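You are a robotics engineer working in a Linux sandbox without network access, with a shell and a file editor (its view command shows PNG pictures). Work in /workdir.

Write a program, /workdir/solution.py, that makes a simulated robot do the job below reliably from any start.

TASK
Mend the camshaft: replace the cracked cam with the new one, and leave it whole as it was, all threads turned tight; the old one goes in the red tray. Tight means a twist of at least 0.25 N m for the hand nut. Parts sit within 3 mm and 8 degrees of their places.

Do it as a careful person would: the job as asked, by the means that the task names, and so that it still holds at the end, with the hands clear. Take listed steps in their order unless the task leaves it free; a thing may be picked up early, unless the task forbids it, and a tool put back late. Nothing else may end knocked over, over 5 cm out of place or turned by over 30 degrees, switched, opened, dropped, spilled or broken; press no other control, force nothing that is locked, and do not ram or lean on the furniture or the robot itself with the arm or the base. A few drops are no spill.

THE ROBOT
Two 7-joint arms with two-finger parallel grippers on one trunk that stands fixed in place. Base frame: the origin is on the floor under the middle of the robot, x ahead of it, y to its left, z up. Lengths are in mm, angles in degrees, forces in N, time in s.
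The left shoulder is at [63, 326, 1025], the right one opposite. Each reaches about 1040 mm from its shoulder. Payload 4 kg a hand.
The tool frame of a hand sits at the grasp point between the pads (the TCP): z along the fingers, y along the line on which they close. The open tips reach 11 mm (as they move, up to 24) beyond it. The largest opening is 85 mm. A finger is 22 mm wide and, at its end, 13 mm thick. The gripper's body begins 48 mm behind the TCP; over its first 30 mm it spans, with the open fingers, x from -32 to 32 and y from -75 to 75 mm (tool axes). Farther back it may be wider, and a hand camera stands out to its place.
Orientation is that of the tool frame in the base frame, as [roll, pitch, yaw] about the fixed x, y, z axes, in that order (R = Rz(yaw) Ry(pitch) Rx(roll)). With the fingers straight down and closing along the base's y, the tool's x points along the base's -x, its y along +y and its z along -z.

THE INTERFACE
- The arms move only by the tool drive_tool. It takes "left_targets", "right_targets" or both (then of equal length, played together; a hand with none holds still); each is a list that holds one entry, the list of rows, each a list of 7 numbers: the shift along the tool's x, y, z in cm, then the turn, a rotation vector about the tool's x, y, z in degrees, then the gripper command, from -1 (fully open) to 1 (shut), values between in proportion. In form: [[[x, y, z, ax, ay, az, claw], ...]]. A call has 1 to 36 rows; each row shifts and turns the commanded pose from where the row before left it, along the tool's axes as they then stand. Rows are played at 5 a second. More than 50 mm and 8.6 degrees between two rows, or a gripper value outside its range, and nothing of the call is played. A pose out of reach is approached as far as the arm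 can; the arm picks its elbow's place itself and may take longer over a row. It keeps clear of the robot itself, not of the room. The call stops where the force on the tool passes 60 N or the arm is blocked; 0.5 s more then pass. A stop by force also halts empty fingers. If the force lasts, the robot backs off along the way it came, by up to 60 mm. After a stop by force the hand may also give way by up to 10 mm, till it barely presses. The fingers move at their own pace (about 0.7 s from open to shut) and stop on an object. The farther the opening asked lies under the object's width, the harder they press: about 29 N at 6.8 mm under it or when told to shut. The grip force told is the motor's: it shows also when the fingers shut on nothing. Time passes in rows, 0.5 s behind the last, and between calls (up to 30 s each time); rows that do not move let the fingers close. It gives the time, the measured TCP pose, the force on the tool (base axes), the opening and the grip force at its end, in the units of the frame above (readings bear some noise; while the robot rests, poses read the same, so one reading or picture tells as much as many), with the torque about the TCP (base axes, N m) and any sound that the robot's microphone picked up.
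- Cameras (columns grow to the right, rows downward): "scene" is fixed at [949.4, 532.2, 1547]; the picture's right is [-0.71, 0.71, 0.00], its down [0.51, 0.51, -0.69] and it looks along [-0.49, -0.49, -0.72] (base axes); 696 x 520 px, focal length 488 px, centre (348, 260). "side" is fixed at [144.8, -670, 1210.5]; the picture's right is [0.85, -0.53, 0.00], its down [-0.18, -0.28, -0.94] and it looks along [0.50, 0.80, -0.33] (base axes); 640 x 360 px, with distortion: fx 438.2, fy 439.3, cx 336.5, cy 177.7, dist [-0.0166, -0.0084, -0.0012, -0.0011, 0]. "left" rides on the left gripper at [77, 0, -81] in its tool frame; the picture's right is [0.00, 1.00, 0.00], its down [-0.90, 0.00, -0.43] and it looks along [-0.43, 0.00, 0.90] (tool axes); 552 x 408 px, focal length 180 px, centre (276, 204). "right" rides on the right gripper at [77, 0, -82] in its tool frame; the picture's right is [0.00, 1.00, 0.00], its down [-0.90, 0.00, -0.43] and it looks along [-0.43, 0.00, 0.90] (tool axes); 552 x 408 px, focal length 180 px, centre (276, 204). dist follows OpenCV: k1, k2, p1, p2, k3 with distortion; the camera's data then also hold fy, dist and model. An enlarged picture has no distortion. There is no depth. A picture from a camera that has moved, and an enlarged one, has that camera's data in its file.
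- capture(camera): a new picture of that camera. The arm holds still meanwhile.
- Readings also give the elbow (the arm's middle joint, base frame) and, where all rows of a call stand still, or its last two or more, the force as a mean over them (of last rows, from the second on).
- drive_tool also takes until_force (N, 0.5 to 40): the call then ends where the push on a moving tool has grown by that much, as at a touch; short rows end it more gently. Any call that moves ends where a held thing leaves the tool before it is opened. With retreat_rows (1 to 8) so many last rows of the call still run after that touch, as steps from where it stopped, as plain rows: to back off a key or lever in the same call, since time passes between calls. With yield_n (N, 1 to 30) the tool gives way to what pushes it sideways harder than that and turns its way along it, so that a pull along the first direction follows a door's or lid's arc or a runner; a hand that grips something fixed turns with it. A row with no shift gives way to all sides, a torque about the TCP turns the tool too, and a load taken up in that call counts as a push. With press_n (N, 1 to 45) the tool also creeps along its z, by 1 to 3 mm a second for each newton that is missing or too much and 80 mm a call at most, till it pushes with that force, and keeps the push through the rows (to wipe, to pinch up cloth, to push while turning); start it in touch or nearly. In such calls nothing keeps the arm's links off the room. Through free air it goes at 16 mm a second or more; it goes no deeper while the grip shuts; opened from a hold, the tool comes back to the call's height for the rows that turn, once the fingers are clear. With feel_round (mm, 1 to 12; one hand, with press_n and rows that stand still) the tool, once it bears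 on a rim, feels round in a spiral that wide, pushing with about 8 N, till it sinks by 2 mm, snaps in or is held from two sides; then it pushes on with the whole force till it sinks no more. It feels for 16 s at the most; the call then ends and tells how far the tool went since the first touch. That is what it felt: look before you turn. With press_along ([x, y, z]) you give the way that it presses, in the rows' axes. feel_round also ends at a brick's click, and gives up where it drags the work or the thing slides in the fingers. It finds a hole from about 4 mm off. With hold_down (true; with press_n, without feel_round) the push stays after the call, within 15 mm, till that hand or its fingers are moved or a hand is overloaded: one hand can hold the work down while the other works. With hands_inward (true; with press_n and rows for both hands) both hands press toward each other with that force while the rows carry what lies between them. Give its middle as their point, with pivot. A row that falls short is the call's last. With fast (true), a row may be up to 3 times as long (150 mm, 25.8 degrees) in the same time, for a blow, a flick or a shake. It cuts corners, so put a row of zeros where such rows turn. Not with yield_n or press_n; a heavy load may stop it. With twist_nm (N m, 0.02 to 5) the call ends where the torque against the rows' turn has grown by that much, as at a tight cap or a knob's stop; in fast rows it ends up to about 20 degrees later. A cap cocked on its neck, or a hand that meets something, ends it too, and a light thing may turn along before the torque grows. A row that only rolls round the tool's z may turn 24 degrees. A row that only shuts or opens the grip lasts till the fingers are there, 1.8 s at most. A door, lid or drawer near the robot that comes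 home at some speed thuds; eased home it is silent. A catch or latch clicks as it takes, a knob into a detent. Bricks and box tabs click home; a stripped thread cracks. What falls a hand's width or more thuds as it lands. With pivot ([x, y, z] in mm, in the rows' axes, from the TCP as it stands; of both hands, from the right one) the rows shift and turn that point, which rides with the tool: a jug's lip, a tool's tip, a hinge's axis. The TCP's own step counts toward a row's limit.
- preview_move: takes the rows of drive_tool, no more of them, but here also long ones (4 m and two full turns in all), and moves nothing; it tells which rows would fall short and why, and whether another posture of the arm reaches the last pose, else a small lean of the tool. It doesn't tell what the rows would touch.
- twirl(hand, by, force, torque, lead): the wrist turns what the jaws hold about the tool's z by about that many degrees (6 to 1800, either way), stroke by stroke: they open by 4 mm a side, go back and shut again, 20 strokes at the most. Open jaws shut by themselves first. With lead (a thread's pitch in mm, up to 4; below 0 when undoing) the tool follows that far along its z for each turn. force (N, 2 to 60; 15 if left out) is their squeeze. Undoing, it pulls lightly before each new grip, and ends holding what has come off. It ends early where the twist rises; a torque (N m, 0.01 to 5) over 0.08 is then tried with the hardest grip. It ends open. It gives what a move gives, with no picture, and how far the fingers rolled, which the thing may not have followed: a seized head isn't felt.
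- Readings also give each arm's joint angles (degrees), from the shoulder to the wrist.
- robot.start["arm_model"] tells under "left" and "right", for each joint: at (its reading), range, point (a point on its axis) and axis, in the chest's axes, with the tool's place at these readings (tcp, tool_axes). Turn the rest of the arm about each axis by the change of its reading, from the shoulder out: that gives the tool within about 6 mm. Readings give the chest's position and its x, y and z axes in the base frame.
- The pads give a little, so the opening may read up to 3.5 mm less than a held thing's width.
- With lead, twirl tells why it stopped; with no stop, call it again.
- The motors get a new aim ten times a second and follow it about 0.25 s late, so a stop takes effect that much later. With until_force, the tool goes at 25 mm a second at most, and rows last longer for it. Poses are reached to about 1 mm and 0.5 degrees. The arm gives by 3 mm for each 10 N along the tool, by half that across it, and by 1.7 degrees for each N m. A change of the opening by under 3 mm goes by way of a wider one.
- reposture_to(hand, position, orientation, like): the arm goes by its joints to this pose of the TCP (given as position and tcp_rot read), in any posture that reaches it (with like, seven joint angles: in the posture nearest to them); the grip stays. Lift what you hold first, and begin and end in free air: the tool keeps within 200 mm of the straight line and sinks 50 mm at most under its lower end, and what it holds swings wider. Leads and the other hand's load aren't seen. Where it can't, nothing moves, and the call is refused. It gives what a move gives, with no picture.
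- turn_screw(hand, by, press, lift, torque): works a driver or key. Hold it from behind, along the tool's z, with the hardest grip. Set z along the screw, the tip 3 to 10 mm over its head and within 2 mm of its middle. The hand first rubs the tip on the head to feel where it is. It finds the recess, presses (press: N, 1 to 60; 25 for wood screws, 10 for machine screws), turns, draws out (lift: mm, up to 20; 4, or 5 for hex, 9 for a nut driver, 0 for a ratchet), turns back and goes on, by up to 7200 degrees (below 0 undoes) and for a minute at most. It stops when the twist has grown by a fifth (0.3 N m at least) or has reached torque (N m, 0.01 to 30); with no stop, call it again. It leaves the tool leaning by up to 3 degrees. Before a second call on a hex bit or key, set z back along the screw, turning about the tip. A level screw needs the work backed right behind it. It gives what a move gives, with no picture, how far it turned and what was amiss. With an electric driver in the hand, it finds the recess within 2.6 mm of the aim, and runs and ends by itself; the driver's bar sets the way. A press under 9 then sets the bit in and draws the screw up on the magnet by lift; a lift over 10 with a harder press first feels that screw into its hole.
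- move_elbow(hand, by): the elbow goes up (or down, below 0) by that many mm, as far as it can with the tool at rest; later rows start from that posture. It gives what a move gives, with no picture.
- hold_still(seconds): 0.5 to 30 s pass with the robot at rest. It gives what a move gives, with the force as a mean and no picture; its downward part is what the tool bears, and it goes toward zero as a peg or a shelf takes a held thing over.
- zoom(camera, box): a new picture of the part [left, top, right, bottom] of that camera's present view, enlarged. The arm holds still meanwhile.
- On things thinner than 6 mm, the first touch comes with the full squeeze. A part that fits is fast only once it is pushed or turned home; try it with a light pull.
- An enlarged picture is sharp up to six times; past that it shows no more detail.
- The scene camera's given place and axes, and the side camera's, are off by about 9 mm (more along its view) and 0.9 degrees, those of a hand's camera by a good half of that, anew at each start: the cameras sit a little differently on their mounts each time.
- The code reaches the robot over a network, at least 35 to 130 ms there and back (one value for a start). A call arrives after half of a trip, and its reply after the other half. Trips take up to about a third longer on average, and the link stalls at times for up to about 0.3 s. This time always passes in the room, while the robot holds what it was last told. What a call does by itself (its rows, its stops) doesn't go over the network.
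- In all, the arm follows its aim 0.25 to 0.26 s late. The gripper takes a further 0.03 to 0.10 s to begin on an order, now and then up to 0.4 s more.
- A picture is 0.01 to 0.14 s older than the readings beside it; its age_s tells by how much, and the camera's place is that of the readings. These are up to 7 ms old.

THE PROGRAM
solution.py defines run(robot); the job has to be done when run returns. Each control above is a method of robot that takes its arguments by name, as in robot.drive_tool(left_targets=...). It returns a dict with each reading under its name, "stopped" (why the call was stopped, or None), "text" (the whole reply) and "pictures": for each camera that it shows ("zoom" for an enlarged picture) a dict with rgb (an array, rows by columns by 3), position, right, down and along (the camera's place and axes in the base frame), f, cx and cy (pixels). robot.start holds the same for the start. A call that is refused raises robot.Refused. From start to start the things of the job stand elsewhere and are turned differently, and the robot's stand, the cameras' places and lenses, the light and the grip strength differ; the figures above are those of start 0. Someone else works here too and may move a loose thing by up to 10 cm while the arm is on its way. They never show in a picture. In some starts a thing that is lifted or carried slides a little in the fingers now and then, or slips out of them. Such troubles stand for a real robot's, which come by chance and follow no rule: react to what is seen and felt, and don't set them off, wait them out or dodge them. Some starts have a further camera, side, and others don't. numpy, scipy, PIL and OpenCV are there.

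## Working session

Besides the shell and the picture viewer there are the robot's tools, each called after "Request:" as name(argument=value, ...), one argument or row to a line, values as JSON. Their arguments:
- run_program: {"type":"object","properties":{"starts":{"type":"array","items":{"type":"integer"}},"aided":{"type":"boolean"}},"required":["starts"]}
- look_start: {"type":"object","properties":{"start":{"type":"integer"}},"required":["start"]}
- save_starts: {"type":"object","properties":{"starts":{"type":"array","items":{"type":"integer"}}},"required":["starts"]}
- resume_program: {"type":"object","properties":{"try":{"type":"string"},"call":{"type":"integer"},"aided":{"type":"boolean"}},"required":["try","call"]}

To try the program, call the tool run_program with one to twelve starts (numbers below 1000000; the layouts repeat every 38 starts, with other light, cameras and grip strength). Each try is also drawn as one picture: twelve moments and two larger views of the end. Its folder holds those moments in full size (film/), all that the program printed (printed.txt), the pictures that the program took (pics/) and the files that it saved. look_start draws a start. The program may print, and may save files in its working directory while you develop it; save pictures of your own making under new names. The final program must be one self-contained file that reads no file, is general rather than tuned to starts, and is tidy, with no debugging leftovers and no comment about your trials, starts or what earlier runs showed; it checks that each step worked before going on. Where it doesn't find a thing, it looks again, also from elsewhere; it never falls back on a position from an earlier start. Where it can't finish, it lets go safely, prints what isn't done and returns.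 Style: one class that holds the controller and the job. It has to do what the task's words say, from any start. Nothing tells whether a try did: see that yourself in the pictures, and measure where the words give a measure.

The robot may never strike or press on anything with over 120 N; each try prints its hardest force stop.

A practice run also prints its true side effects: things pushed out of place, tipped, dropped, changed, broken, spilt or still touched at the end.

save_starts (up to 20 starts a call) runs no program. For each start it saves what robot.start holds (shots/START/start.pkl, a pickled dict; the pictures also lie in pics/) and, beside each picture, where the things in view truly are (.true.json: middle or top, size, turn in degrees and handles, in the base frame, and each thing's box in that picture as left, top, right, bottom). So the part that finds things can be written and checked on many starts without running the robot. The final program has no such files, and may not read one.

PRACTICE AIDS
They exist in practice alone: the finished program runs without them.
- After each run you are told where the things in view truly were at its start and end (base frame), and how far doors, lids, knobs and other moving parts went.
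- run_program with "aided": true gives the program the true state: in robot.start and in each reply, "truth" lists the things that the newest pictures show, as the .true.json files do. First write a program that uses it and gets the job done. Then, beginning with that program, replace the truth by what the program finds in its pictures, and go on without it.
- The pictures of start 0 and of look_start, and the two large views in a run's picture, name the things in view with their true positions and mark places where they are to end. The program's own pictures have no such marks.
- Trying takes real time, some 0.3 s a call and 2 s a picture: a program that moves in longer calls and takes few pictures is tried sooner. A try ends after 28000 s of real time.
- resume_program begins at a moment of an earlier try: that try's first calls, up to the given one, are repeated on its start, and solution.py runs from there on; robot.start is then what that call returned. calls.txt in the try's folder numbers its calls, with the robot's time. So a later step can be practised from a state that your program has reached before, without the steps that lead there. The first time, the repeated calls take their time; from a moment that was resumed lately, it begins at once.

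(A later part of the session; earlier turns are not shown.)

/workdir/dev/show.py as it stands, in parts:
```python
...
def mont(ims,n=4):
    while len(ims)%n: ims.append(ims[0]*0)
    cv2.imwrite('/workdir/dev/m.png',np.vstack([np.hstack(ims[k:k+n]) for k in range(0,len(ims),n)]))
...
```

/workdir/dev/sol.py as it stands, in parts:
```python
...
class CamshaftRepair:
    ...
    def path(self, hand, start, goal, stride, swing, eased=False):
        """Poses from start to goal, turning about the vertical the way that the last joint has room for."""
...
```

View /workdir/start0/pics/000_scene.png

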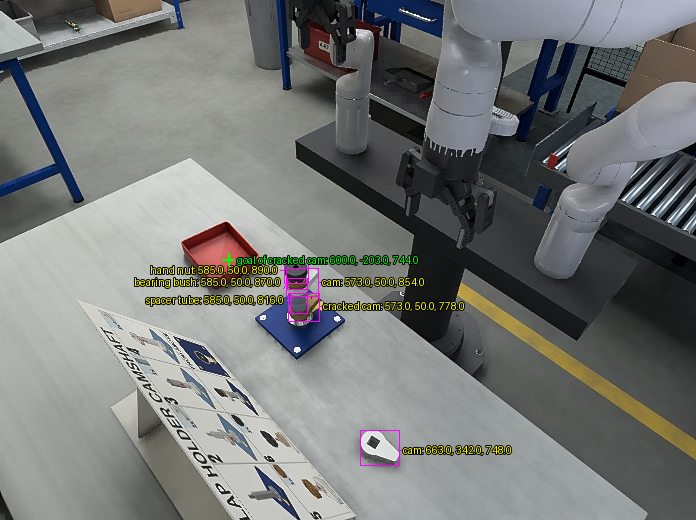

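```bash
cd /workdir && cut -c1-230 runs/011_start44/trace.txt
```

```text
[11 #4] engage left False True [34.5, 10.1, -3.8, 72.3, 0.7, 97.7, 141.8]
[34 #16] cal left [ 683.6 -100.2  741. ] -179.9 [-0.2  2.1 -4.2  0.7  0.6  0.4]
[43 #21] engage right False True [-37.3, 5.6, -7.0, 90.4, 0.4, 84.2, 0.8]
[64 #33] cal right [685.3 -99.8 738.3] 179.7 [ 0.1  4.1 -5.5 -0.3  0.3  0.2]
[64 #34] engage right False True [39.7, 31.8, 15.3, 80.9, 8.7, 49.2, -86.9]
[69 #38] tray (array([ 745.3, -355.8,  738.3]), 57)
[69 #39] fit_rest new cam q 0.54 [780.1 247.  738.3] shift [0.  0.6 0. ] rot [ 0.  -0.1 -0.8] True
[69 #39] == transfer hand nut shaft -> table [685.3 -99.8 876.3] 180
[69 #40] engage right False True [33.2, 17.0, 0.9, 88.1, 13.5, 56.7, -38.7]
[69 #40] pick hand nut (0, 0.0) 380
[155 #44] twirl -720 right -720.0 None [685.3 -99.6 909.6] [19.6, 58.2, -1.6, 36.8, 1.1, 85.8, -1.0] 60.7 [-0.01, -0.01, -0.02] []
[233 #47] twirl -720 right -720.0 None [684.9 -99.8 911.5] [20.0, 57.8, -0.4, 37.3, 0.2, 85.5, -0.5] 60.8 [0.0, -0.05, -0.01] []
[311 #50] twirl -720 right -720.0 None [684.8 -99.8 914.7] [20.2, 56.9, 0.0, 38.6, 0.1, 84.4, -0.6] 60.9 [-0.01, -0.01, -0.01] []
[324 #53] twirl -720 right -170.0 it has come off its thread and is still held [684.1 -99.9 919.9] [12.3, 59.1, -28.6, 37.6, 24.3, 86.8, 160.4] 40.7 [0.0, -0.03, -0.01] []
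[326 #55]   still [ 0.1  0.  -0.6] [0.01, 0.0, -0.01]
[328 #56] slide to 168.0 left 0.0 part-base [  0.   -0.2 168. ]
[332 #57] picked True 40.7 [19.3, 56.6, -3.0, 34.9, 2.5, 88.5, 7.9]
[332 #57] lay table [ 649.3 -243.8  738.3] 170
[342 #60]     firm q 0.37
[342 #60] fit_held hand nut q 0.72 shift [ 0.6 -0.1  3. ] rot [ 0.  -0.4 -0. ]
[347 #62]   stop stopped in row 8 (right hand): TOUCH [ 647.3 -244.3  768.2] [-0.1, 0.7, -0.5] [0.0, -0.02, -0.02] 40.7 []
[351 #65] fit_rest hand nut q 0.65 [ 648.2 -244.2  738.2] shift [-1.2 -0.3 -0.1] rot [-0.  0.  0.] True
[351 #65] == transfer bearing bush shaft -> table [685.3 -99.8 860.3] 180
[351 #66] engage right False True [-7.0, 56.2, -32.2, 69.9, 29.8, 62.2, 152.5]
[351 #66] pick bearing bush (30, 0.0) 380
[368 #72]   still [0.  1.  1.3] [0.02, -0.03, 0.02]
[372 #73] slide to 168.0 left 0.0 part-base [ -0.3  -0.2 168. ]
[372 #73] picked True 35.1 [23.9, 35.0, 6.3, 87.5, -7.9, 27.8, 5.9]
[372 #73] lay table [685.3  44.2 738.3] -170
[377 #76]     firm q 0.65
[377 #76] fit_held bearing bush q 0.65 shift [ 0.5  0.  -0.2] rot [-0. -0.  0.]
[381 #78]   stop stopped in row 9 (right hand): TOUCH [681.8  42.2 765.4] [-0.5, 0.8, -0.4] [0.02, -0.01, -0.01] 35.1 []
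[385 #81] fit_rest bearing bush q 0.66 [685.3  44.3 738.2] shift [-0.   0.1 -0.1] rot [ 0. -0.  0.] True
[385 #81] == transfer upper cam shaft -> table [685.3 -99.8 844.3] 180
[385 #82] engage right False True [32.9, 53.1, 3.2, 79.4, -5.6, 17.3, 3.3]
[385 #82] pick upper cam (30, 0.0) 360
[399 #88]   still [ 0.1 -0.1  0.6] [0.0, 0.01, -0.04]
[403 #89] slide to 168.0 left 0.0 part-base [  0.    0.  167.7]
[403 #89] picked True 41.5 [40.3, 37.7, 23.7, 85.3, -4.0, 31.5, -21.9]
[403 #89] lay table [661.3 140.2 738.3] -140
[409 #92]     firm q 0.58
[409 #92] fit_held upper cam q 0.58 shift [-2.7 -2.3 -0.2] rot [ 0.  -0.  -0.5]
[414 #94]   stop stopped in row 8 (right hand): TOUCH [661.9 139.9 767. ] [0.0, 0.1, -0.2] [-0.06, -0.01, 0.03] 41.6 []
[418 #97] fit_rest upper cam q 0.69 [659.5 138.3 738.4] shift [-1.9 -1.9  0.2] rot [-0.   0.   0.4] True
[418 #97] == transfer spacer tube shaft -> table [685.3 -99.8 784.3] 180
[418 #98] engage right False True [37.7, 57.2, 0.7, 69.2, -4.8, 23.3, 6.8]
[418 #98] pick spacer tube (30, 0.0) 380
[433 #104]   still [-0.   0.6  0.5] [0.06, 0.0, 0.03]
[439 #105] slide to 168.0 left 0.0 part-base [ -0.5  -0.3 167.4]
[439 #105] picked True 29.8 [23.4, 32.4, 5.3, 83.8, -5.3, 34.1, 3.9]
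[439 #105] lay table [769.3  68.2 738.3] -170
[445 #108]     firm q 0.57
[445 #108] fit_held spacer tube q 0.63 shift [ 0.   0.2 -1.4] rot [-0.1 -0.3  0. ]
[449 #110]   stop stopped in row 9 (right hand): TOUCH [766.3  66.5 806.7] [-0.2, 0.8, 1.0] [0.01, -0.03, 0.0] 29.1 []
[453 #113] fit_rest spacer tube q 0.51 [769.8  69.6 738.2] shift [ 0.5  1.4 -0.1] rot [ 0. -0. -0.] True
[453 #113] == transfer cracked cam shaft -> tray [685.3 -99.8 768.3] 180
[472 #118] reposture_to None right None None [ 599.8 -130.6 1077.8] [28.9, 10.1, 0.8, 115.5, -93.5, -14.8, 82.7] 50.4 [-0.02, -0.02, 0.0] []
[472 #119] engage right True True [28.9, 10.1, 0.8, 115.5, -93.5, -14.8, 82.7]
[472 #119] pick cracked cam (55, 0.0) 370
[486 #124]   still [-0.1  0.1  0.3] [0.0, -0.04, 0.02]
[493 #125] slide to 168.0 left 0.0 part-base [ -0.1  -0.1 167.4]
[493 #125] picked True 41.7 [13.7, 36.6, -18.9, 112.3, -45.0, -32.4, 38.5]
[493 #125] lay table [ 649.3 -483.8  738.3] 160
[500 #128]     firm q 0.65
[500 #128] fit_held cracked cam q 0.65 shift [0.9 0.4 0.2] rot [ 0.  -0.   0.7]
[505 #130]   stop stopped in row 9 (right hand): TOUCH [ 637.5 -481.8  762. ] [-0.6, -0.2, 1.1] [-0.01, 0.02, 0.0] 41.7 []
[509 #133] fit_rest cracked cam q 0.66 [ 649.4 -484.1  738.4] shift [ 0.1 -0.2  0.1] rot [ 0.  -0.  -0.3] True
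[509 #133] == transfer cracked cam table -> tray [ 649.4 -484.1  738.4] 159
[520 #138] reposture_to None right None None [ 570.3 -463.9 1078. ] [-13.6, 18.9, 0.5, 79.5, 1.5, 66.6, -6.7] 62.3 [-0.01, 0.0, 0.01] []
[520 #139] engage right False True [-13.6, 18.9, 0.5, 79.5, 1.5, 66.6, -6.7]
[520 #139] pick cracked cam (15, 0.0) 339
[525 #142] fit_rest cracked cam q 0.68 [ 648.5 -483.8  738.4] shift [-0.9  0.3 -0. ] rot [ 0.   0.1 -0.2] True
[533 #146] picked True 41.3 [-12.8, 46.8, 1.8, 89.0, 1.1, 29.3, -8.4]
[533 #146] lay tray [ 745.3 -355.8  742.3] 180
[539 #150] tray (array([ 745.3, -355.8,  738.3]), 57)
[539 #151]     firm q 0.62
[539 #151] fit_held cracked cam q 0.62 shift [ 0.  -0.3  0.1] rot [-0.   0.1 -0.5]
[546 #153]   stop stopped in row 14 (right hand): TOUCH [ 743.9 -355.8  768.8] [-0.8, -0.3, 0.4] [0.02, 0.0, 0.0] 41.3 []
[550 #156] fit_rest cracked cam q 0.7 [ 745.8 -354.9  742.3] shift [0.4 0.9 0. ] rot [-0.  0. -0.] False
[550 #156] == transfer new cam table -> shaft [780.1 247.  738.3] 23
[558 #161] engage left False True [10.5, 5.1, 29.3, 87.6, -2.3, 87.7, 4.2]
[558 #161] pick new cam (15, 0.0) 383
[565 #164] fit_rest new cam q 0.61 [775.5 247.3 738.6] shift [-4.7  0.4  0.3] rot [-0.   0.   1.2] True
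[573 #168] picked True 41.5 [19.8, 62.3, 24.6, 55.2, -16.5, 53.0, -26.2]
[573 #168] lay table [649.3 272.2 738.3] -110
[583 #172]     firm q 0.5
[583 #172] fit_held new cam q 0.74 shift [-2.3 -2.   3.2] rot [-0.5  0.1 -0.7]
[587 #174]   stop stopped in row 8 (left hand): TOUCH [652.1 276.  764.7] [0.7, 0.9, 0.7] [-0.05, -0.01, 0.01] 41.5 []
[592 #177] fit_rest new cam q 0.55 [650.2 273.4 738.6] shift [0.9 1.2 0.3] rot [ 0.  -0.  -0.7] True
[592 #177] == transfer new cam table -> shaft [650.2 273.4 738.6] -111
[610 #182] reposture_to None left None None [ 562.3  275.9 1080.8] [32.8, 15.3, -2.5, 108.0, -113.9, -60.4, 68.2] 62.1 [0.01, -0.02, 0.0] []
[610 #183] engage left True True [32.8, 15.3, -2.5, 108.0, -113.9, -60.4, 68.2]
[610 #183] pick new cam (55, 0.0) 39
[614 #186] fit_rest new cam q 0.6 [649.8 271.3 738.8] shift [-0.4 -2.1  0.3] rot [ 0.  -0.   1.3] True
[623 #190] picked True 41.6 [34.3, 55.2, 5.6, 105.2, -87.6, -46.8, 24.1]
[630 #193]     firm q 0.65
[630 #193] fit_held new cam q 0.65 shift [-1.1 -1.2  0.4] rot [-0.  -0.  -9.2]
[639 #195] slide to 26.0 left 0.0 part-base [-0.3 -0.1 26. ]
[646 #196] slide to 168.0 left 0.0 part-base [ -0.3  -0.3 168.2]
[646 #197]     firm q 0.66
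[646 #197] fit_held new cam q 0.66 shift [-0.3  0.3  0.3] rot [-0.  -0.  -0.2]
[655 #199] slide to 26.0 left 0.0 part-base [ 0.1 -0.  26. ]
[662 #200] slide to 168.0 left 0.0 part-base [ -0.1  -0.2 167.9]
[662 #201]     firm q 0.67
[662 #201] fit_held new cam q 0.67 shift [0.1 0.1 0.2] rot [-0.  -0.  -0.2]
[671 #203] slide to 26.0 left 0.0 part-base [-0.1 -0.1 26. ]
[678 #204] slide to 168.0 left 0.0 part-base [ -0.1   0.3 168.1]
[678 #204] EXC RuntimeError('the new cam does not go down to its seat')
[680 #205] slide to 168.1 left 0.0 part-base [ -0.1   0.6 168.1]
[680 #206] lay table [757.3 164.2 741. ] -166
[687 #209]     firm q 0.66
[687 #209] fit_held new cam q 0.66 shift [-0.3  0.3  0.2] rot [-0.  -0.  -0.3]
[692 #211]   stop stopped in row 9 (left hand): TOUCH [747.5 165.8 763.7] [0.0, -0.5, -0.5] [-0.02, 0.0, -0.01] 41.6 []
[696 #214] fit_rest new cam q 0.7 [756.9 164.5 741.2] shift [-0.5  0.4  0.2] rot [-0.  -0.  -0.1] True
[696 #214] == transfer new cam table -> shaft [756.9 164.5 741.2] -166
[696 #215] engage left True True [7.6, 56.9, -14.8, 103.8, -24.4, -39.1, 24.2]
[696 #215] pick new cam (55, 0.0) -16
[700 #218] fit_rest new cam q 0.66 [756.8 164.2 741.3] shift [-0.1 -0.3  0. ] rot [-0.  -0.   0.3] True
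[708 #222] picked True 41.7 [-0.7, 57.7, -19.1, 104.6, -7.7, -36.1, 22.7]
[714 #225]     firm q 0.63
[714 #225] fit_held new cam q 0.63 shift [ 0.6 -1.  -0. ] rot [ 0.  -0.  -9.3]
[723 #227]   stop stopped in row 31 (left hand): TOUCH [672.8 -95.7 795.7] [-0.1, 1.3, 0.5] [0.03, 0.02, 0.04] 41.7 []
[723 #227] slide to 26.0 left 3.9 part-base [-0.3 -0.1 29.9]
[731 #229] == transfer spacer tube table -> shaft [769.8  69.6 738.2] -170
[742 #234] reposture_to None left None None [ 690.2   99.5 1081.6] [19.9, 29.0, -0.3, 69.1, 0.2, 51.7, 0.1] 62.3 [0.02, -0.03, -0.02] []
[742 #235] engage left False True [19.9, 29.0, -0.3, 69.1, 0.2, 51.7, 0.1]
[742 #235] pick spacer tube (30, 0.0) -20
[747 #238] fit_rest spacer tube q 0.6 [767.8  68.2 738.1] shift [-2.1 -1.4 -0.1] rot [-0.1 -0.1 -0. ] True
[756 #242] picked True 29.9 [20.2, 52.9, -0.2, 71.2, 0.2, 26.1, -0.2]
[761 #245]     firm q 0.55
[761 #245] fit_held spacer tube q 0.55 shift [-1.1 -1.8  0.1] rot [-0.1 -0.   0. ]
[770 #247] slide to 42.0 left 0.0 part-base [ 0.2 -0.1 42. ]
[776 #248] slide to 168.0 left 0.0 part-base [  0.3   0.1 168. ]
[776 #249]     firm q 0.52
[776 #249] fit_held spacer tube q 0.6 shift [-0. -0.  2.] rot [-0.2 -0.2  0. ]
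[785 #251] slide to 42.0 left 0.0 part-base [ 0.1 -0.1 42. ]
[791 #252] slide to 168.0 left 0.0 part-base [  0.2   0.  168.1]
[791 #253]     firm q 0.57
[791 #253] fit_held spacer tube q 0.57 shift [ 0.  -0.3 -0.1] rot [ 0.  0. -0.]
[800 #255] slide to 42.0 left 0.0 part-base [ 0.1  0.2 42. ]
[806 #256] slide to 168.0 left 0.0 part-base [  0.    0.2 167.9]
[806 #256] EXC RuntimeError('the spacer tube does not go down to its seat')
[808 #257] slide to 168.0 left 0.0 part-base [ -0.    0.3 168.4]
[808 #258] lay table [769.3  68.2 741. ] -168
[814 #261]     firm q 0.56
[814 #261] fit_held spacer tube q 0.56 shift [ 0.   0.3 -0. ] rot [-0.  0. -0.]
[818 #263]   stop stopped in row 9 (left hand): TOUCH [766.   70.5 806.3] [-0.6, -0.2, 1.5] [0.02, -0.02, 0.02] 29.9 []
[823 #266] fit_rest spacer tube q 0.51 [770.6  68.4 740.9] shift [ 1.3  0.2 -0.1] rot [-0.  -0.1  0. ] True
[823 #266] == transfer spacer tube table -> shaft [770.6  68.4 740.9] -168
[823 #267] engage left False True [21.4, 52.5, 1.2, 69.3, 1.7, 28.8, -4.1]
[823 #267] pick spacer tube (30, 0.0) -18
[827 #270] fit_rest spacer tube q 0.53 [770.6  68.5 740.8] shift [-0.1  0.  -0.1] rot [-0.  -0.1 -0. ] True
[835 #274] picked True 30.0 [21.3, 53.1, 1.1, 70.8, 1.6, 26.1, -4.1]
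[841 #277]     firm q 0.54
[841 #277] fit_held spacer tube q 0.54 shift [-0.7 -0.4 -0.1] rot [-0.1 -0.   0. ]
[849 #279] slide to 42.0 left 0.0 part-base [ 0.2 -0.2 42. ]
[856 #280] slide to 168.0 left 0.0 part-base [  0.   -0.2 168.1]
[856 #281]     firm q 0.56
[856 #281] fit_held spacer tube q 0.56 shift [ 0.2 -0.1 -0.1] rot [-0.  0. -0.]
[864 #283] slide to 42.0 left 0.0 part-base [-0.   0.1 42. ]
[871 #284] slide to 168.0 left 0.0 part-base [  0.    0.4 168. ]
[871 #285]     firm q 0.55
[871 #285] fit_held spacer tube q 0.55 shift [ 0.   0.2 -0.1] rot [-0.1 -0.   0. ]
[879 #287] slide to 42.0 left 0.0 part-base [ 0.1  0.  42. ]
[886 #288] slide to 168.0 left 0.0 part-base [ -0.1   0.1 168.2]
[886 #288] EXC RuntimeError('the spacer tube does not go down to its seat')
[887 #289] slide to 168.2 left 0.0 part-base [ -0.3   0.2 168.3]
[887 #290] lay table [769.3  68.2 741. ] -168
[894 #293]     firm q 0.54
[894 #293] fit_held spacer tube q 0.54 shift [ 0.2  0.1 -0.1] rot [-0.  -0.1  0. ]
[898 #295]   stop stopped in row 9 (left hand): TOUCH [765.8  70.  809.3] [0.3, 0.3, 0.2] [-0.02, 0.0, -0.01] 30.0 []
[902 #298] fit_rest spacer tube q 0.53 [769.9  68.2 740.9] shift [ 0.5 -0.  -0.1] rot [-0.  -0.1  0. ] True
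[902 #298] == transfer spacer tube table -> shaft [769.9  68.2 740.9] -168
[902 #299] engage left False True [21.5, 52.2, 1.1, 70.2, 2.4, 27.8, -4.8]
[902 #299] pick spacer tube (30, 0.0) -18
[906 #302] fit_rest spacer tube q 0.54 [769.9  68.  740.8] shift [ 0.  -0.1 -0.1] rot [-0.  -0.1  0. ] True
[914 #306] picked True 29.9 [21.2, 53.0, 0.7, 71.1, 2.2, 25.9, -4.7]
[920 #309]     firm q 0.43
[920 #309] fit_held spacer tube q 0.57 shift [-0.5 -0.7 -0.4] rot [-0.9 -1.2  0. ]
[928 #311]   stop stopped in row 27 (left hand): TOUCH [681.  -97.9 854.8] [-0.5, 0.7, 0.2] [-0.04, -0.06, -0.01] 29.5 []
[928 #311] slide to 42.0 left 3.5 part-base [-0.3  0.2 45.5]
[934 #313] == transfer upper cam table -> shaft [659.5 138.3 738.4] -140
[934 #314] engage left False True [35.7, 47.0, -0.4, 61.7, 5.4, 42.8, -9.1]
[934 #314] pick upper cam (30, 0.0) 10
[941 #318] fit_rest upper cam q 0.62 [657.6 136.8 738.8] shift [-1.8 -1.5  0.4] rot [-0.   0.   0.4] True
[949 #322] picked True 42.1 [41.6, 48.1, 24.2, 97.4, 1.9, 12.9, -41.2]
[956 #325]     firm q 0.46
[956 #325] fit_held upper cam q 0.64 shift [-1.6 -0.8  3.3] rot [ 0.2  0.5 -6. ]
[961 #327]   stop stopped in row 10 (left hand): TOUCH [680.7 -97.9 894.3] [-0.3, 0.8, -0.5] [0.02, 0.0, 0.02] 42.1 []
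[962 #328]   still [-1.2  1.  -0.9] [0.03, -0.02, -0.01]
[963 #329]   stop stopped in row 3 (left hand): TOUCH [681.4 -98.8 896.3] [-1.1, -0.7, 1.2] [0.01, 0.01, -0.01] 42.1 []
[964 #330]   still [-0.2  0.1  0.1] [0.03, 0.01, 0.01]
[965 #331]   stop stopped in row 3 (left hand): TOUCH [680.9 -98.  894.6] [-1.5, 0.4, -0.2] [0.01, 0.03, 0.01] 42.1 []
[966 #332]   still [-1.3  0.4 -0.3] [-0.01, 0.04, 0.01]
[967 #333]   stop stopped in row 3 (left hand): TOUCH [680.9 -98.2 895.8] [-1.7, -0.3, 0.9] [-0.01, 0.03, 0.05] 42.1 []
[968 #334]   still [-0.5 -0.2  0.2] [0.01, -0.02, 0.02]
[970 #335]   stop stopped in row 3 (left hand): TOUCH [680.7 -98.  894.4] [-1.1, 1.1, -1.0] [-0.01, 0.01, 0.02] 42.1 []
[971 #336]   still [-0.9  0.7 -0.9] [0.03, 0.05, -0.02]
[973 #337] slide to 102.0 left 0.0 part-base [  0.1  -0.1 102. ]
[977 #338] slide to 168.0 left 0.0 part-base [  0.5  -0.  168.4]
[977 #339]     firm q 0.71
[977 #339] fit_held upper cam q 0.71 shift [0.1 0.1 0. ] rot [-0.   0.  -0.2]
[984 #341] slide to 102.0 left 0.0 part-base [  0.3   0.3 102. ]
[987 #342] slide to 168.0 left 0.0 part-base [  0.1   0.4 168.1]
[987 #343]     firm q 0.68
[987 #343] fit_held upper cam q 0.68 shift [ 0.   0.  -0.1] rot [-0.   0.  -0.1]
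[994 #345]   stop stopped in row 16 (left hand): TOUCH [680.4 -98.  872. ] [-0.4, 0.7, 0.1] [0.02, -0.02, -0.04] 42.1 []
[994 #345] slide to 102.0 left 4.2 part-base [ -0.1   0.2 106.2]
[999 #347] == transfer bearing bush table -> shaft [685.3  44.3 738.2] -170
[999 #348] engage left False True [39.9, 46.5, 5.7, 63.6, 3.9, 40.4, -15.8]
[999 #348] pick bearing bush (30, 0.0) -10
[1006 #352] fit_rest bearing bush q 0.58 [683.2  43.8 738.3] shift [-2.1 -0.5  0.1] rot [-0.  0. -0.] True
[1014 #356] picked True 35.7 [36.0, 50.3, 12.2, 88.1, 3.0, 13.9, -23.0]
[1020 #359]     firm q 0.63
[1020 #359] fit_held bearing bush q 0.7 shift [-0.8 -1.2  2.1] rot [0.2 0.4 0. ]
[1025 #361] slide to 118.0 left 0.0 part-base [  0.  -0. 118.]
[1028 #362] slide to 168.0 left 0.0 part-base [ -0.    0.2 168. ]
[1028 #363]     firm q 0.69
[1028 #363] fit_held bearing bush q 0.69 shift [ 0.5 -0.1  0. ] rot [ 0.  0. -0.]
[1034 #365] slide to 118.0 left 0.0 part-base [ -0.2   0.2 118. ]
[1037 #366] slide to 168.0 left 0.0 part-base [ -0.1   0.1 167.9]
[1037 #367]     firm q 0.68
[1037 #367] fit_held bearing bush q 0.68 shift [-0.1  0.2  0. ] rot [ 0.  0. -0.]
[1042 #369] slide to 118.0 left 0.0 part-base [ -0.1   0.1 118. ]
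[1045 #370] slide to 168.0 left 0.0 part-base [ -0.1   0.1 167.8]
[1045 #370] EXC RuntimeError('the bearing bush does not go down to its seat')
[1047 #371] slide to 168.0 left 0.0 part-base [ -0.1   0.2 167.8]
[1047 #372] lay table [685.3  44.2 741. ] -177
[1053 #375]     firm q 0.62
[1053 #375] fit_held bearing bush q 0.62 shift [-0.3  0.1 -0.2] rot [ 0. -0.  0.]
[1057 #377]   stop stopped in row 9 (left hand): TOUCH [682.9  46.3 765.6] [0.3, 0.3, 0.9] [-0.02, -0.03, 0.0] 35.1 []
[1061 #380] fit_rest bearing bush q 0.6 [686.8  44.4 740.9] shift [ 1.4  0.2 -0.1] rot [-0. -0.  0.] True
[1061 #380] == transfer bearing bush table -> shaft [686.8  44.4 740.9] -177
[1061 #381] engage left False True [30.3, 49.1, 6.2, 89.2, 2.9, 11.5, -12.9]
[1061 #381] pick bearing bush (30, 0.0) -37
[1066 #384] fit_rest bearing bush q 0.6 [686.8  44.3 740.8] shift [-0.  -0.  -0.1] rot [-0. -0. -0.] True
[1074 #388] picked True 35.6 [11.0, 51.7, -16.1, 87.1, 11.5, 13.8, 8.9]
[1079 #391]     firm q 0.67
[1079 #391] fit_held bearing bush q 0.67 shift [-0.9 -0.6 -0.1] rot [-0.  0.  0.]
[1084 #393]   stop stopped in row 12 (left hand): TOUCH [680.6 -96.8 890.3] [-1.3, -0.6, 1.2] [-0.01, -0.02, 0.01] 35.3 []
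[1084 #393] slide to 118.0 left 3.8 part-base [  0.1  -0.  121.8]
[1089 #395] == transfer hand nut table -> shaft [ 648.2 -244.2  738.2] 170
[1096 #400] engage right False True [-24.3, 4.7, 6.9, 88.5, -0.6, 86.4, 1.8]
[1096 #400] pick hand nut (0, 0.0) 10
[1102 #403] fit_rest hand nut q 0.65 [ 647.6 -243.8  738.2] shift [-0.6  0.4  0. ] rot [-0.  0. -0.] True
[1110 #407] picked True 41.8 [4.9, 53.0, -6.5, 71.5, 6.2, 55.7, -2.6]
[1116 #410]     firm q 0.71
[1116 #410] fit_held hand nut q 0.71 shift [-0.2 -0.3 -0.1] rot [-0. -0. -0.]
[1121 #413]   stop stopped in row 4 (right hand): TOUCH [686.2 -99.3 914.8] [0.2, -0.6, 0.4] [0.0, 0.03, -0.02] 41.8 []
[1121 #413] slide to 144.0 left 2.6 part-base [  0.1  -0.3 146.6]
[1186 #416] twirl 720 right 720.0 None [684.9 -99.8 912.2] [18.7, 57.9, -4.2, 37.2, 3.1, 85.5, -1.4] 61.5 [0.04, 0.01, -0.01] []
[1250 #419] twirl 720 right 720.0 None [684.7 -99.6 909. ] [19.8, 57.2, -2.9, 39.1, 3.5, 83.7, -2.0] 61.5 [0.0, -0.05, 0.0] []
[1315 #422] twirl 720 right 720.0 None [685.4 -99.9 905.2] [18.9, 57.5, -3.6, 39.2, 2.8, 83.4, -1.2] 61.5 [-0.02, 0.01, -0.03] []
[1331 #425] twirl 720 right 20.0 the twist at the wrist rose to the torque asked for [685.  -99.8 904.8] [20.3, 57.5, 0.7, 39.2, -0.7, 83.5, -23.7] 61.8 [0.0, -0.03, 0.04] []
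```

```bash
cd /workdir && cut -c1-200 runs/011_start3/trace.txt | grep -v "firm q"; cat runs/011_start3/printed.txt | cut -c1-400
```

```text
[11 #4] engage left False True [20.5, 22.4, -19.2, 68.2, 7.2, 90.4, 141.6]
[34 #16] cal left [ 635.3 -100.5  739.5] -179.9 [-2.7  4.  -4.  -0.2  0.1 -0.2]
[42 #19] engage right False True [-65.2, 7.3, -41.0, 88.3, 4.8, 86.1, -4.1]
[62 #32] cal right [635.3 -99.8 739. ] -179.6 [ 2.1 -0.8  6.2 -0.3  0.1  0.1]
[62 #33] engage right False True [0.1, 32.7, -35.6, 81.3, 24.3, 56.6, -87.6]
[68 #37] tray (array([ 715.3, -363.8,  739. ]), 96)
[68 #38] fit_rest new cam q 0.71 [717.1  63.  739. ] shift [ 0.7  0.3 -0. ] rot [ 0.  -0.  -2.3] True
[68 #38] == transfer hand nut shaft -> table [635.3 -99.8 877. ] -180
[68 #39] engage right False True [0.1, 17.1, -47.5, 94.0, 31.9, 61.3, -57.0]
[68 #39] pick hand nut (0, 0.0) 20
[142 #43] twirl -720 right -720.0 None [635.4 -99.8 909.3] [3.1, 56.9, -49.9, 55.9, 40.0, 81.5, 157.4] 61.3 [0.04, -0.03, 0.01] []
[212 #47] twirl -720 right -720.0 None [634.9 -99.5 912.8] [6.1, 54.5, -41.9, 55.6, 34.2, 80.1, 160.1] 61.7 [0.02, -0.01, 0.0] []
[281 #51] twirl -720 right -720.0 None [635.6 -99.8 916.6] [6.1, 54.2, -40.3, 54.5, 31.2, 80.4, 161.9] 61.3 [0.0, 0.01, 0.0] []
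[298 #55] twirl -720 right -180.0 it has come off its thread and is still held [ 634.8 -100.2  919.9] [6.4, 53.6, -39.9, 54.9, 31.4, 80.4, 161.8] 41.2 [0.01, -0.04, -0.01] []
[301 #57]   still [-0.1  0.  -0.6] [-0.01, -0.01, 0.01]
[303 #58] slide to 168.0 left 0.0 part-base [ -0.    0.2 168.2]
[307 #59] picked True 41.2 [19.1, 47.7, -6.2, 53.5, 4.4, 78.9, 13.8]
[307 #59] lay table [ 599.3 -243.8  739. ] 170
[320 #63] fit_held hand nut q 0.8 shift [ 0.2 -0.1  3. ] rot [ 0.2 -0.3 -0. ]
[324 #65]   stop stopped in row 8 (right hand): TOUCH [ 597.6 -243.3  768.5] [-0.9, -0.6, 1.0] [-0.03, 0.04, 0.03] 41.2 []
[329 #68] fit_rest hand nut q 0.75 [ 598.2 -243.   739. ] shift [-1.1  0.8  0. ] rot [-0.  0.  0.] True
[329 #68] == transfer bearing bush shaft -> table [635.3 -99.8 861. ] -180
[329 #69] engage right False True [29.9, 50.2, 37.9, 84.2, -33.9, 57.6, -153.1]
[329 #69] pick bearing bush (30, 0.0) 20
[349 #76]   still [0.2 0.  0.4] [0.02, -0.02, 0.0]
[353 #77] slide to 168.0 left 0.0 part-base [  0.3   0.5 167.9]
[353 #77] picked True 35.7 [16.0, 30.2, -8.9, 96.7, 13.0, 24.0, -12.5]
[353 #77] lay table [623.3  44.2 739. ] -180
[358 #80] fit_held bearing bush q 0.69 shift [-0.1 -0.6 -1.6] rot [ 0.3 -0.9 -0. ]
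[363 #82]   stop stopped in row 9 (right hand): TOUCH [620.2  42.4 766.2] [-0.2, -0.3, 0.1] [0.02, -0.02, -0.04] 35.6 []
[367 #85] fit_rest bearing bush q 0.69 [624.9  43.8 739. ] shift [ 1.6 -0.4  0. ] rot [ 0. -0. -0.] True
[367 #85] == transfer upper cam shaft -> table [635.3 -99.8 845. ] -180
[367 #86] engage right False True [40.3, 48.8, 5.3, 89.5, 17.0, 14.4, -32.8]
[367 #86] pick upper cam (30, 0.0) 0
[380 #92]   still [ 0.  -0.1  0.4] [0.02, -0.02, 0.0]
[384 #93] slide to 168.0 left 0.0 part-base [ -0.2  -0.  168.5]
[384 #93] picked True 41.8 [36.6, 31.3, 12.1, 94.3, 14.9, 28.8, -38.6]
[384 #93] lay table [647.3 140.2 739. ] -140
[390 #96] fit_held upper cam q 0.7 shift [ 0.2 -0.8 -0. ] rot [-0.   0.  -0.7]
[395 #98]   stop stopped in row 9 (right hand): TOUCH [643.2 138.  766.3] [0.9, -0.6, 1.3] [-0.04, 0.03, 0.01] 41.8 []
[399 #101] fit_rest upper cam q 0.8 [646.1 140.1 739. ] shift [-1.2 -0.1 -0. ] rot [-0.   0.   0.7] True
[399 #101] == transfer spacer tube shaft -> table [635.3 -99.8 785. ] -180
[399 #102] engage right False True [33.2, 56.3, -9.6, 72.6, 15.3, 22.1, -7.8]
[399 #102] pick spacer tube (30, 0.0) 20
[414 #108]   still [0.2 0.2 0.3] [0.0, -0.06, 0.0]
[420 #109] slide to 168.0 left 0.0 part-base [  0.3  -0.2 168. ]
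[420 #109] picked True 29.4 [17.1, 27.1, -7.3, 93.3, 9.0, 29.9, -8.6]
[420 #109] lay table [ 755.3 -207.8  739. ] 170
[425 #112] fit_held spacer tube q 0.65 shift [-0.5  0.2 -1.9] rot [-0.  -0.4 -0. ]
[430 #114]   stop stopped in row 9 (right hand): TOUCH [ 751.7 -208.   807.3] [-0.6, 0.0, 0.2] [-0.01, 0.0, 0.03] 29.4 []
[434 #117] fit_rest spacer tube q 0.52 [ 755.6 -207.7  738.9] shift [ 0.3  0.1 -0.1] rot [ 0.  -0.2  0. ] True
[434 #117] == transfer cracked cam shaft -> tray [635.3 -99.8 769. ] -180
[447 #122] engage right True True [-18.6, 4.5, 11.7, 88.7, -1.0, 86.8, 2.6]
[447 #122] pick cracked cam (55, 0.0) 20
[464 #127]   still [-0.4  1.4  0.6] [0.05, 0.02, 0.01]
[470 #128] slide to 168.0 left 0.0 part-base [ -0.1   0.3 168.6]
[470 #128] picked True 41.9 [50.2, 33.6, 38.0, 123.4, 27.3, -31.3, -38.6]
[470 #128] lay table [ 575.3 -387.8  739. ] 170
[477 #131] fit_held cracked cam q 0.7 shift [ 0.7 -0.8  0.1] rot [ 0. -0.  0.]
[482 #133]   stop stopped in row 9 (right hand): TOUCH [ 566.  -389.5  764.5] [-0.9, 0.1, 0.8] [-0.01, -0.04, -0.02] 41.9 []
[486 #136] fit_rest cracked cam q 0.68 [ 577.2 -387.5  739.1] shift [1.9 0.3 0.1] rot [ 0.  -0.   0.3] True
[486 #136] == transfer cracked cam table -> tray [ 577.2 -387.5  739.1] 171
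[497 #141] reposture_to None right None None [ 495.3 -378.8 1078.9] [-1.3, 6.8, 5.3, 95.0, 0.1, 63.3, -2.9] 62.5 [0.0, 0.01, 0.01] []
[497 #142] engage right False True [-1.3, 6.8, 5.3, 95.0, 0.1, 63.3, -2.9]
[497 #142] pick cracked cam (15, 0.0) -9
[502 #145] fit_rest cracked cam q 0.72 [ 576.5 -387.5  739.2] shift [-0.7 -0.   0.1] rot [ 0.   0.1 -0.1] True
[510 #149] picked True 41.7 [-4.9, 38.8, 1.3, 107.7, 0.8, 18.4, -4.4]
[510 #149] lay tray [ 715.3 -363.8  743. ] -180
[516 #153] tray (array([ 711.3, -363.8,  739. ]), 96)
[516 #154] fit_held cracked cam q 0.73 shift [-0.3 -0.1 -0.1] rot [-0.   0.1 -0. ]
[523 #156]   stop stopped in row 14 (right hand): TOUCH [ 713.6 -364.4  770. ] [-0.3, -0.1, 0.6] [-0.02, -0.01, -0.02] 41.7 []
[527 #159] fit_rest cracked cam q 0.74 [ 715.1 -364.9  743. ] shift [-0.2 -1.1 -0. ] rot [-0.   0.   0.2] False
[527 #159] == transfer new cam table -> shaft [717.1  63.  739. ] -10
[535 #164] engage left False True [-4.7, 5.0, 9.8, 87.7, -0.6, 87.3, 1.8]
[535 #164] pick new cam (15, 0.0) -10
[541 #167] fit_rest new cam q 0.75 [717.6  60.7 739.1] shift [ 0.5 -2.3  0.2] rot [ 0.   0.  -0.3] True
[549 #171] picked True 41.5 [23.6, 58.5, -0.2, 60.9, 4.8, 46.1, -15.8]
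[549 #171] lay table [611.3 236.2 739. ] -120
[558 #175] fit_held new cam q 0.77 shift [-0.4 -0.3  0.2] rot [ 0.  -0.   0.9]
[563 #177]   stop stopped in row 8 (left hand): TOUCH [610.2 235.8 764.5] [-1.7, -0.5, -0.4] [0.02, 0.01, 0.0] 41.5 []
[567 #180] fit_rest new cam q 0.77 [610.1 234.5 739.1] shift [-1.2 -1.6  0.1] rot [ 0.  -0.   0.1] True
[567 #180] == transfer new cam table -> shaft [610.1 234.5 739.1] -119
[586 #185] reposture_to None left None None [ 522.5  244.5 1080.1] [40.2, 9.5, -1.1, 115.9, -112.2, -57.5, 67.0] 62.5 [0.01, -0.02, 0.0] []
[586 #186] engage left True True [40.2, 9.5, -1.1, 115.9, -112.2, -57.5, 67.0]
[586 #186] pick new cam (55, 0.0) 31
[590 #189] fit_rest new cam q 0.73 [610.2 234.8 739.3] shift [0.  0.2 0.1] rot [-0. -0. -0.] True
[598 #193] picked True 42.0 [38.4, 53.8, 4.4, 116.0, -73.2, -48.3, 10.4]
[605 #195]   stop stopped in row 17 (left hand): the held thing left the tool; the commanded pose is now the measured one [625.7 -97.  932.7] [-0.8, 0.0, -0.2] [0.05, -0.01, 0.0] 30.5 ['heard: thud']
[605 #195] EXC RuntimeError('the new cam slipped out of the fingers')
[612 #200] engage right False True [-21.5, 4.5, 8.3, 88.2, -0.5, 87.5, 1.9]
[618 #205] fit_rest new cam q 0.72 [495.4  84.2 739. ] shift [ 0.9  0.1 -0.1] rot [ 0.  -0.   4.2] True
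[618 #205] == transfer new cam table -> shaft [495.4  84.2 739. ] 20
[633 #208] reposture_to None left None None [ 427.6  124.6 1079.5] [20.6, 22.9, -1.8, 73.2, -9.2, 94.7, 137.6] 30.5 [0.0, -0.01, 0.0] []
[633 #209] engage left False True [20.6, 22.9, -1.8, 73.2, -9.2, 94.7, 137.6]
[633 #209] pick new cam (15, 0.0) -160
[638 #212] fit_rest new cam q 0.78 [496.4  83.9 739.3] shift [ 1.1 -0.3  0.3] rot [ 0.  -0.1 -0.5] True
[646 #216] picked True 41.5 [21.6, 50.0, -2.0, 81.2, -10.0, 60.6, 142.8]
[646 #216] lay table [683.3 236.2 739. ] -170
[658 #220] fit_held new cam q 0.73 shift [-0.6 -1.4  0. ] rot [0.  0.  0.4]
[662 #222]   stop stopped in row 9 (left hand): TOUCH [682.  237.1 765.4] [0.1, 0.6, 0.4] [-0.01, -0.01, -0.02] 41.5 []
[666 #225] fit_rest new cam q 0.72 [683.7 236.2 739.1] shift [0.4 0.1 0.1] rot [ 0.   0.1 -0.1] True
[666 #225] == transfer new cam table -> shaft [683.7 236.2 739.1] -170
[674 #230] engage left True True [44.1, 8.1, 68.1, 88.8, -7.6, 88.2, 11.2]
[674 #230] pick new cam (55, 0.0) -10
[681 #233] fit_rest new cam q 0.69 [684.7 236.7 739.2] shift [1.  0.4 0.1] rot [ 0.  -0.   0.3] True
[689 #237] picked True 41.8 [-17.6, 61.2, -36.0, 120.7, -14.2, -53.7, 38.4]
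[696 #240] fit_held new cam q 0.73 shift [-0.2 -1.9  0. ] rot [ 0.  -0.  -1.5]
[705 #242]   stop stopped in row 31 (left hand): TOUCH [625.2 -96.5 794. ] [-0.4, -0.1, 0.3] [0.03, 0.01, 0.01] 41.8 []
[705 #242] slide to 26.0 left 3.5 part-base [ 0.3  0.  29.5]
[713 #244] == transfer spacer tube table -> shaft [ 755.6 -207.7  738.9] 170
[721 #249] engage right False True [-20.7, 4.7, 9.4, 88.1, -0.9, 87.4, 2.5]
[721 #249] pick spacer tube (30, 0.0) 10
[728 #252] fit_rest spacer tube q 0.55 [ 755.9 -207.5  738.8] shift [ 0.3  0.2 -0.1] rot [ 0.  -0.1  0. ] True
[736 #256]   stop stopped in row 7 (right hand): the held thing left the tool; the commanded pose is now the measured one [ 750.7 -207.9  832.3] [-0.4, 0.0, -0.3] [0.0, 0.01, -0.03] 18.6 []
[736 #256] EXC RuntimeError('the spacer tube slipped out of the fingers')
[736 #257] engage right False True [7.3, 47.8, -4.4, 83.8, 8.8, 18.5, -6.3]
[742 #262] fit_rest spacer tube q 0.67 [ 754.8 -201.6  739. ] shift [-1.3  0.6 -0. ] rot [-0.  -0.1  0. ] True
[742 #262] == transfer spacer tube table -> shaft [ 754.8 -201.6  739. ] 0
[742 #263] engage right False True [29.7, 6.9, 2.4, 101.3, 12.2, 52.5, -32.6]
[742 #263] pick spacer tube (30, 0.0) 10
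[749 #266] fit_rest spacer tube q 0.51 [ 754.1 -203.5  738.9] shift [-0.8 -1.9 -0. ] rot [ 0.  -0.2  0. ] True
[757 #270] picked True 29.0 [8.6, 47.9, -3.1, 83.7, 7.2, 18.6, -6.2]
[762 #273] fit_held spacer tube q 0.55 shift [-0.1  0.3 -0. ] rot [ 0.1 -0.1  0. ]
[771 #275]   stop stopped in row 28 (right hand): TOUCH [ 631.2 -100.7  852.7] [-0.3, -0.2, 1.1] [0.01, 0.0, 0.02] 29.0 []
[771 #275] slide to 42.0 left 4.1 part-base [ 0.1 -0.1 46.1]
[777 #277] == transfer upper cam table -> shaft [646.1 140.1 739. ] -139
[777 #278] engage right False True [18.6, 29.7, -5.3, 96.5, 9.1, 24.0, -9.4]
[777 #278] pick upper cam (30, 0.0) 41
[784 #282] fit_rest upper cam q 0.83 [646. 140. 739.] shift [-0.1 -0.1  0. ] rot [-0.  0. -0.] True
[792 #286] picked True 41.5 [34.0, 56.9, -8.0, 72.5, 12.9, 21.5, -6.2]
[795 #287]   stop stopped in row 9 (right hand): the held thing left the tool; the commanded pose is now the measured one [644.2 137.4 929.8] [-0.6, 0.9, 0.2] [0.0, 0.0, 0.0] 30.3 ['heard: thud']
[795 #287] EXC RuntimeError('the upper cam slipped out of the fingers')
[809 #292] reposture_to None left None None [ 418.8   88.5 1079. ] [39.4, 5.3, -5.8, 99.0, 18.3, 61.0, -52.3] 62.4 [-0.01, 0.02, -0.01] []
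[809 #293] engage left False True [39.4, 5.3, -5.8, 99.0, 18.3, 61.0, -52.3]
[812 #298] fit_rest upper cam q 0.66 [637.9 131.2 739.6] shift [-0.5 -0.2  0. ] rot [ 0.  -0.  -2.1] True
[812 #298] == transfer upper cam table -> shaft [637.9 131.2 739.6] -138
[821 #301] engage right False True [-9.6, 4.5, 21.8, 88.4, -1.8, 87.6, 3.3]
[821 #301] pick upper cam (30, 0.0) 42
[829 #304] fit_rest upper cam q 0.83 [638.  131.5 739.5] shift [ 0.1  0.3 -0.1] rot [-0.  -0.   0.3] True
[837 #308] picked True 41.6 [32.8, 55.7, -9.7, 76.0, 16.5, 19.3, -8.1]
[843 #311] fit_held upper cam q 0.64 shift [ 0.3  0.3 -0.1] rot [-0.  0.  0.]
[849 #313]   stop stopped in row 15 (right hand): TOUCH [ 631.2 -100.1  871.5] [-0.3, -0.2, 0.5] [0.0, 0.01, 0.02] 41.6 []
[849 #313] slide to 102.0 left 4.4 part-base [ -0.    0.3 106.4]
[854 #315] == transfer bearing bush table -> shaft [624.9  43.8 739. ] -180
[854 #316] engage right False True [36.9, 31.4, 12.5, 94.0, 14.1, 29.0, -38.0]
[854 #316] pick bearing bush (30, 0.0) 20
[861 #320] fit_rest bearing bush q 0.7 [625.1  43.9 739.1] shift [0.2 0.1 0.1] rot [ 0. -0.  0.] True
[869 #324] picked True 35.3 [41.8, 49.3, 7.6, 90.5, 15.2, 12.1, -31.9]
[874 #326]   stop stopped in row 10 (right hand): the held thing left the tool; the commanded pose is now the measured one [ 630.5 -100.9  935.8] [-0.2, 0.3, 0.3] [-0.01, 0.02, 0.04] 23.7 ['heard: thu
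[874 #326] EXC RuntimeError('the bearing bush slipped out of the fingers')
[874 #327] engage right False True [17.9, 29.9, -6.2, 96.8, 9.8, 23.8, -10.1]
[879 #332] fit_rest bearing bush q 0.51 [635.6 -42.1 739.1] shift [-0.3  0.3  0.1] rot [ 0. -0.  0.] True
[879 #332] == transfer bearing bush table -> shaft [635.6 -42.1 739.1] 0
[879 #332] EXC RuntimeError('neither hand can take the bearing bush to the shaft')
[879 #332] == transfer bearing bush table -> shaft [635.6 -42.1 739.1] 0
[879 #332] EXC RuntimeError('neither hand can take the bearing bush to the shaft')
[879 #332] == transfer bearing bush table -> shaft [635.6 -42.1 739.1] 0
[879 #332] EXC RuntimeError('neither hand can take the bearing bush to the shaft')
[879 #332] == transfer bearing bush table -> shaft [635.6 -42.1 739.1] 0
[879 #332] EXC RuntimeError('neither hand can take the bearing bush to the shaft')
[879 #332] == transfer bearing bush table -> shaft [635.6 -42.1 739.1] 0
[879 #332] EXC RuntimeError('neither hand can take the bearing bush to the shaft')
[879 #332] == transfer bearing bush table -> shaft [635.6 -42.1 739.1] 0
[879 #332] EXC RuntimeError('neither hand can take the bearing bush to the shaft')
[879 #332] == transfer bearing bush table -> shaft [635.6 -42.1 739.1] 0
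[879 #332] EXC RuntimeError('neither hand can take the bearing bush to the shaft')
Setback: the new cam slipped out of the fingers
Setback: the spacer tube slipped out of the fingers
Setback: the upper cam slipped out of the fingers
Setback: the bearing bush slipped out of the fingers
Setback: neither hand can take the bearing bush to the shaft
Setback: neither hand can take the bearing bush to the shaft
Setback: neither hand can take the bearing bush to the shaft
Setback: neither hand can take the bearing bush to the shaft
Setback: neither hand can take the bearing bush to the shaft
Setback: neither hand can take the bearing bush to the shaft
Setback: neither hand can take the bearing bush to the shaft
Not done.
```

```bash
cd /workdir && cat dev/tile.py; python3 - <<'E'
import pickle,cv2,numpy as np,sys
sys.path.insert(0,'dev')
from show import *
L=pickle.load(open('runs/011_start3/log.pkl','rb'))['log']
ov=[e for e in L if e[0]=='over']
ims=[cv2.resize(v['rgb'][...,::-1],(552,408)) for v in ov[-1][2]]
for e in L:
    if e[0] in('held','rest') and e[1] in(332,68,63,240): ims.append(cv2.resize(e[2]['rgb'][...,::-1],(552,408)))
mont(ims,3)
E
```

```text
import sys,cv2,numpy as np
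# usage: tile.py ncols width files...
n=int(sys.argv[1]);w=int(sys.argv[2]);fs=sys.argv[3:]
ims=[]
for f in fs:
    im=cv2.imread(f); h=int(w*0.745)
    im=cv2.resize(im,(w,h),interpolation=cv2.INTER_AREA if im.shape[1]>w else cv2.INTER_CUBIC)
    cv2.putText(im,f.split('/')[-1][:-4],(5,18),0,0.55,(0,255,255),1)
    ims.append(im)
while len(ims)%n: ims.append(ims[0]*0)
cv2.imwrite('/workdir/dev/m.png',np.vstack([np.hstack(ims[k:k+n]) for k in range(0,len(ims),n)]))
```

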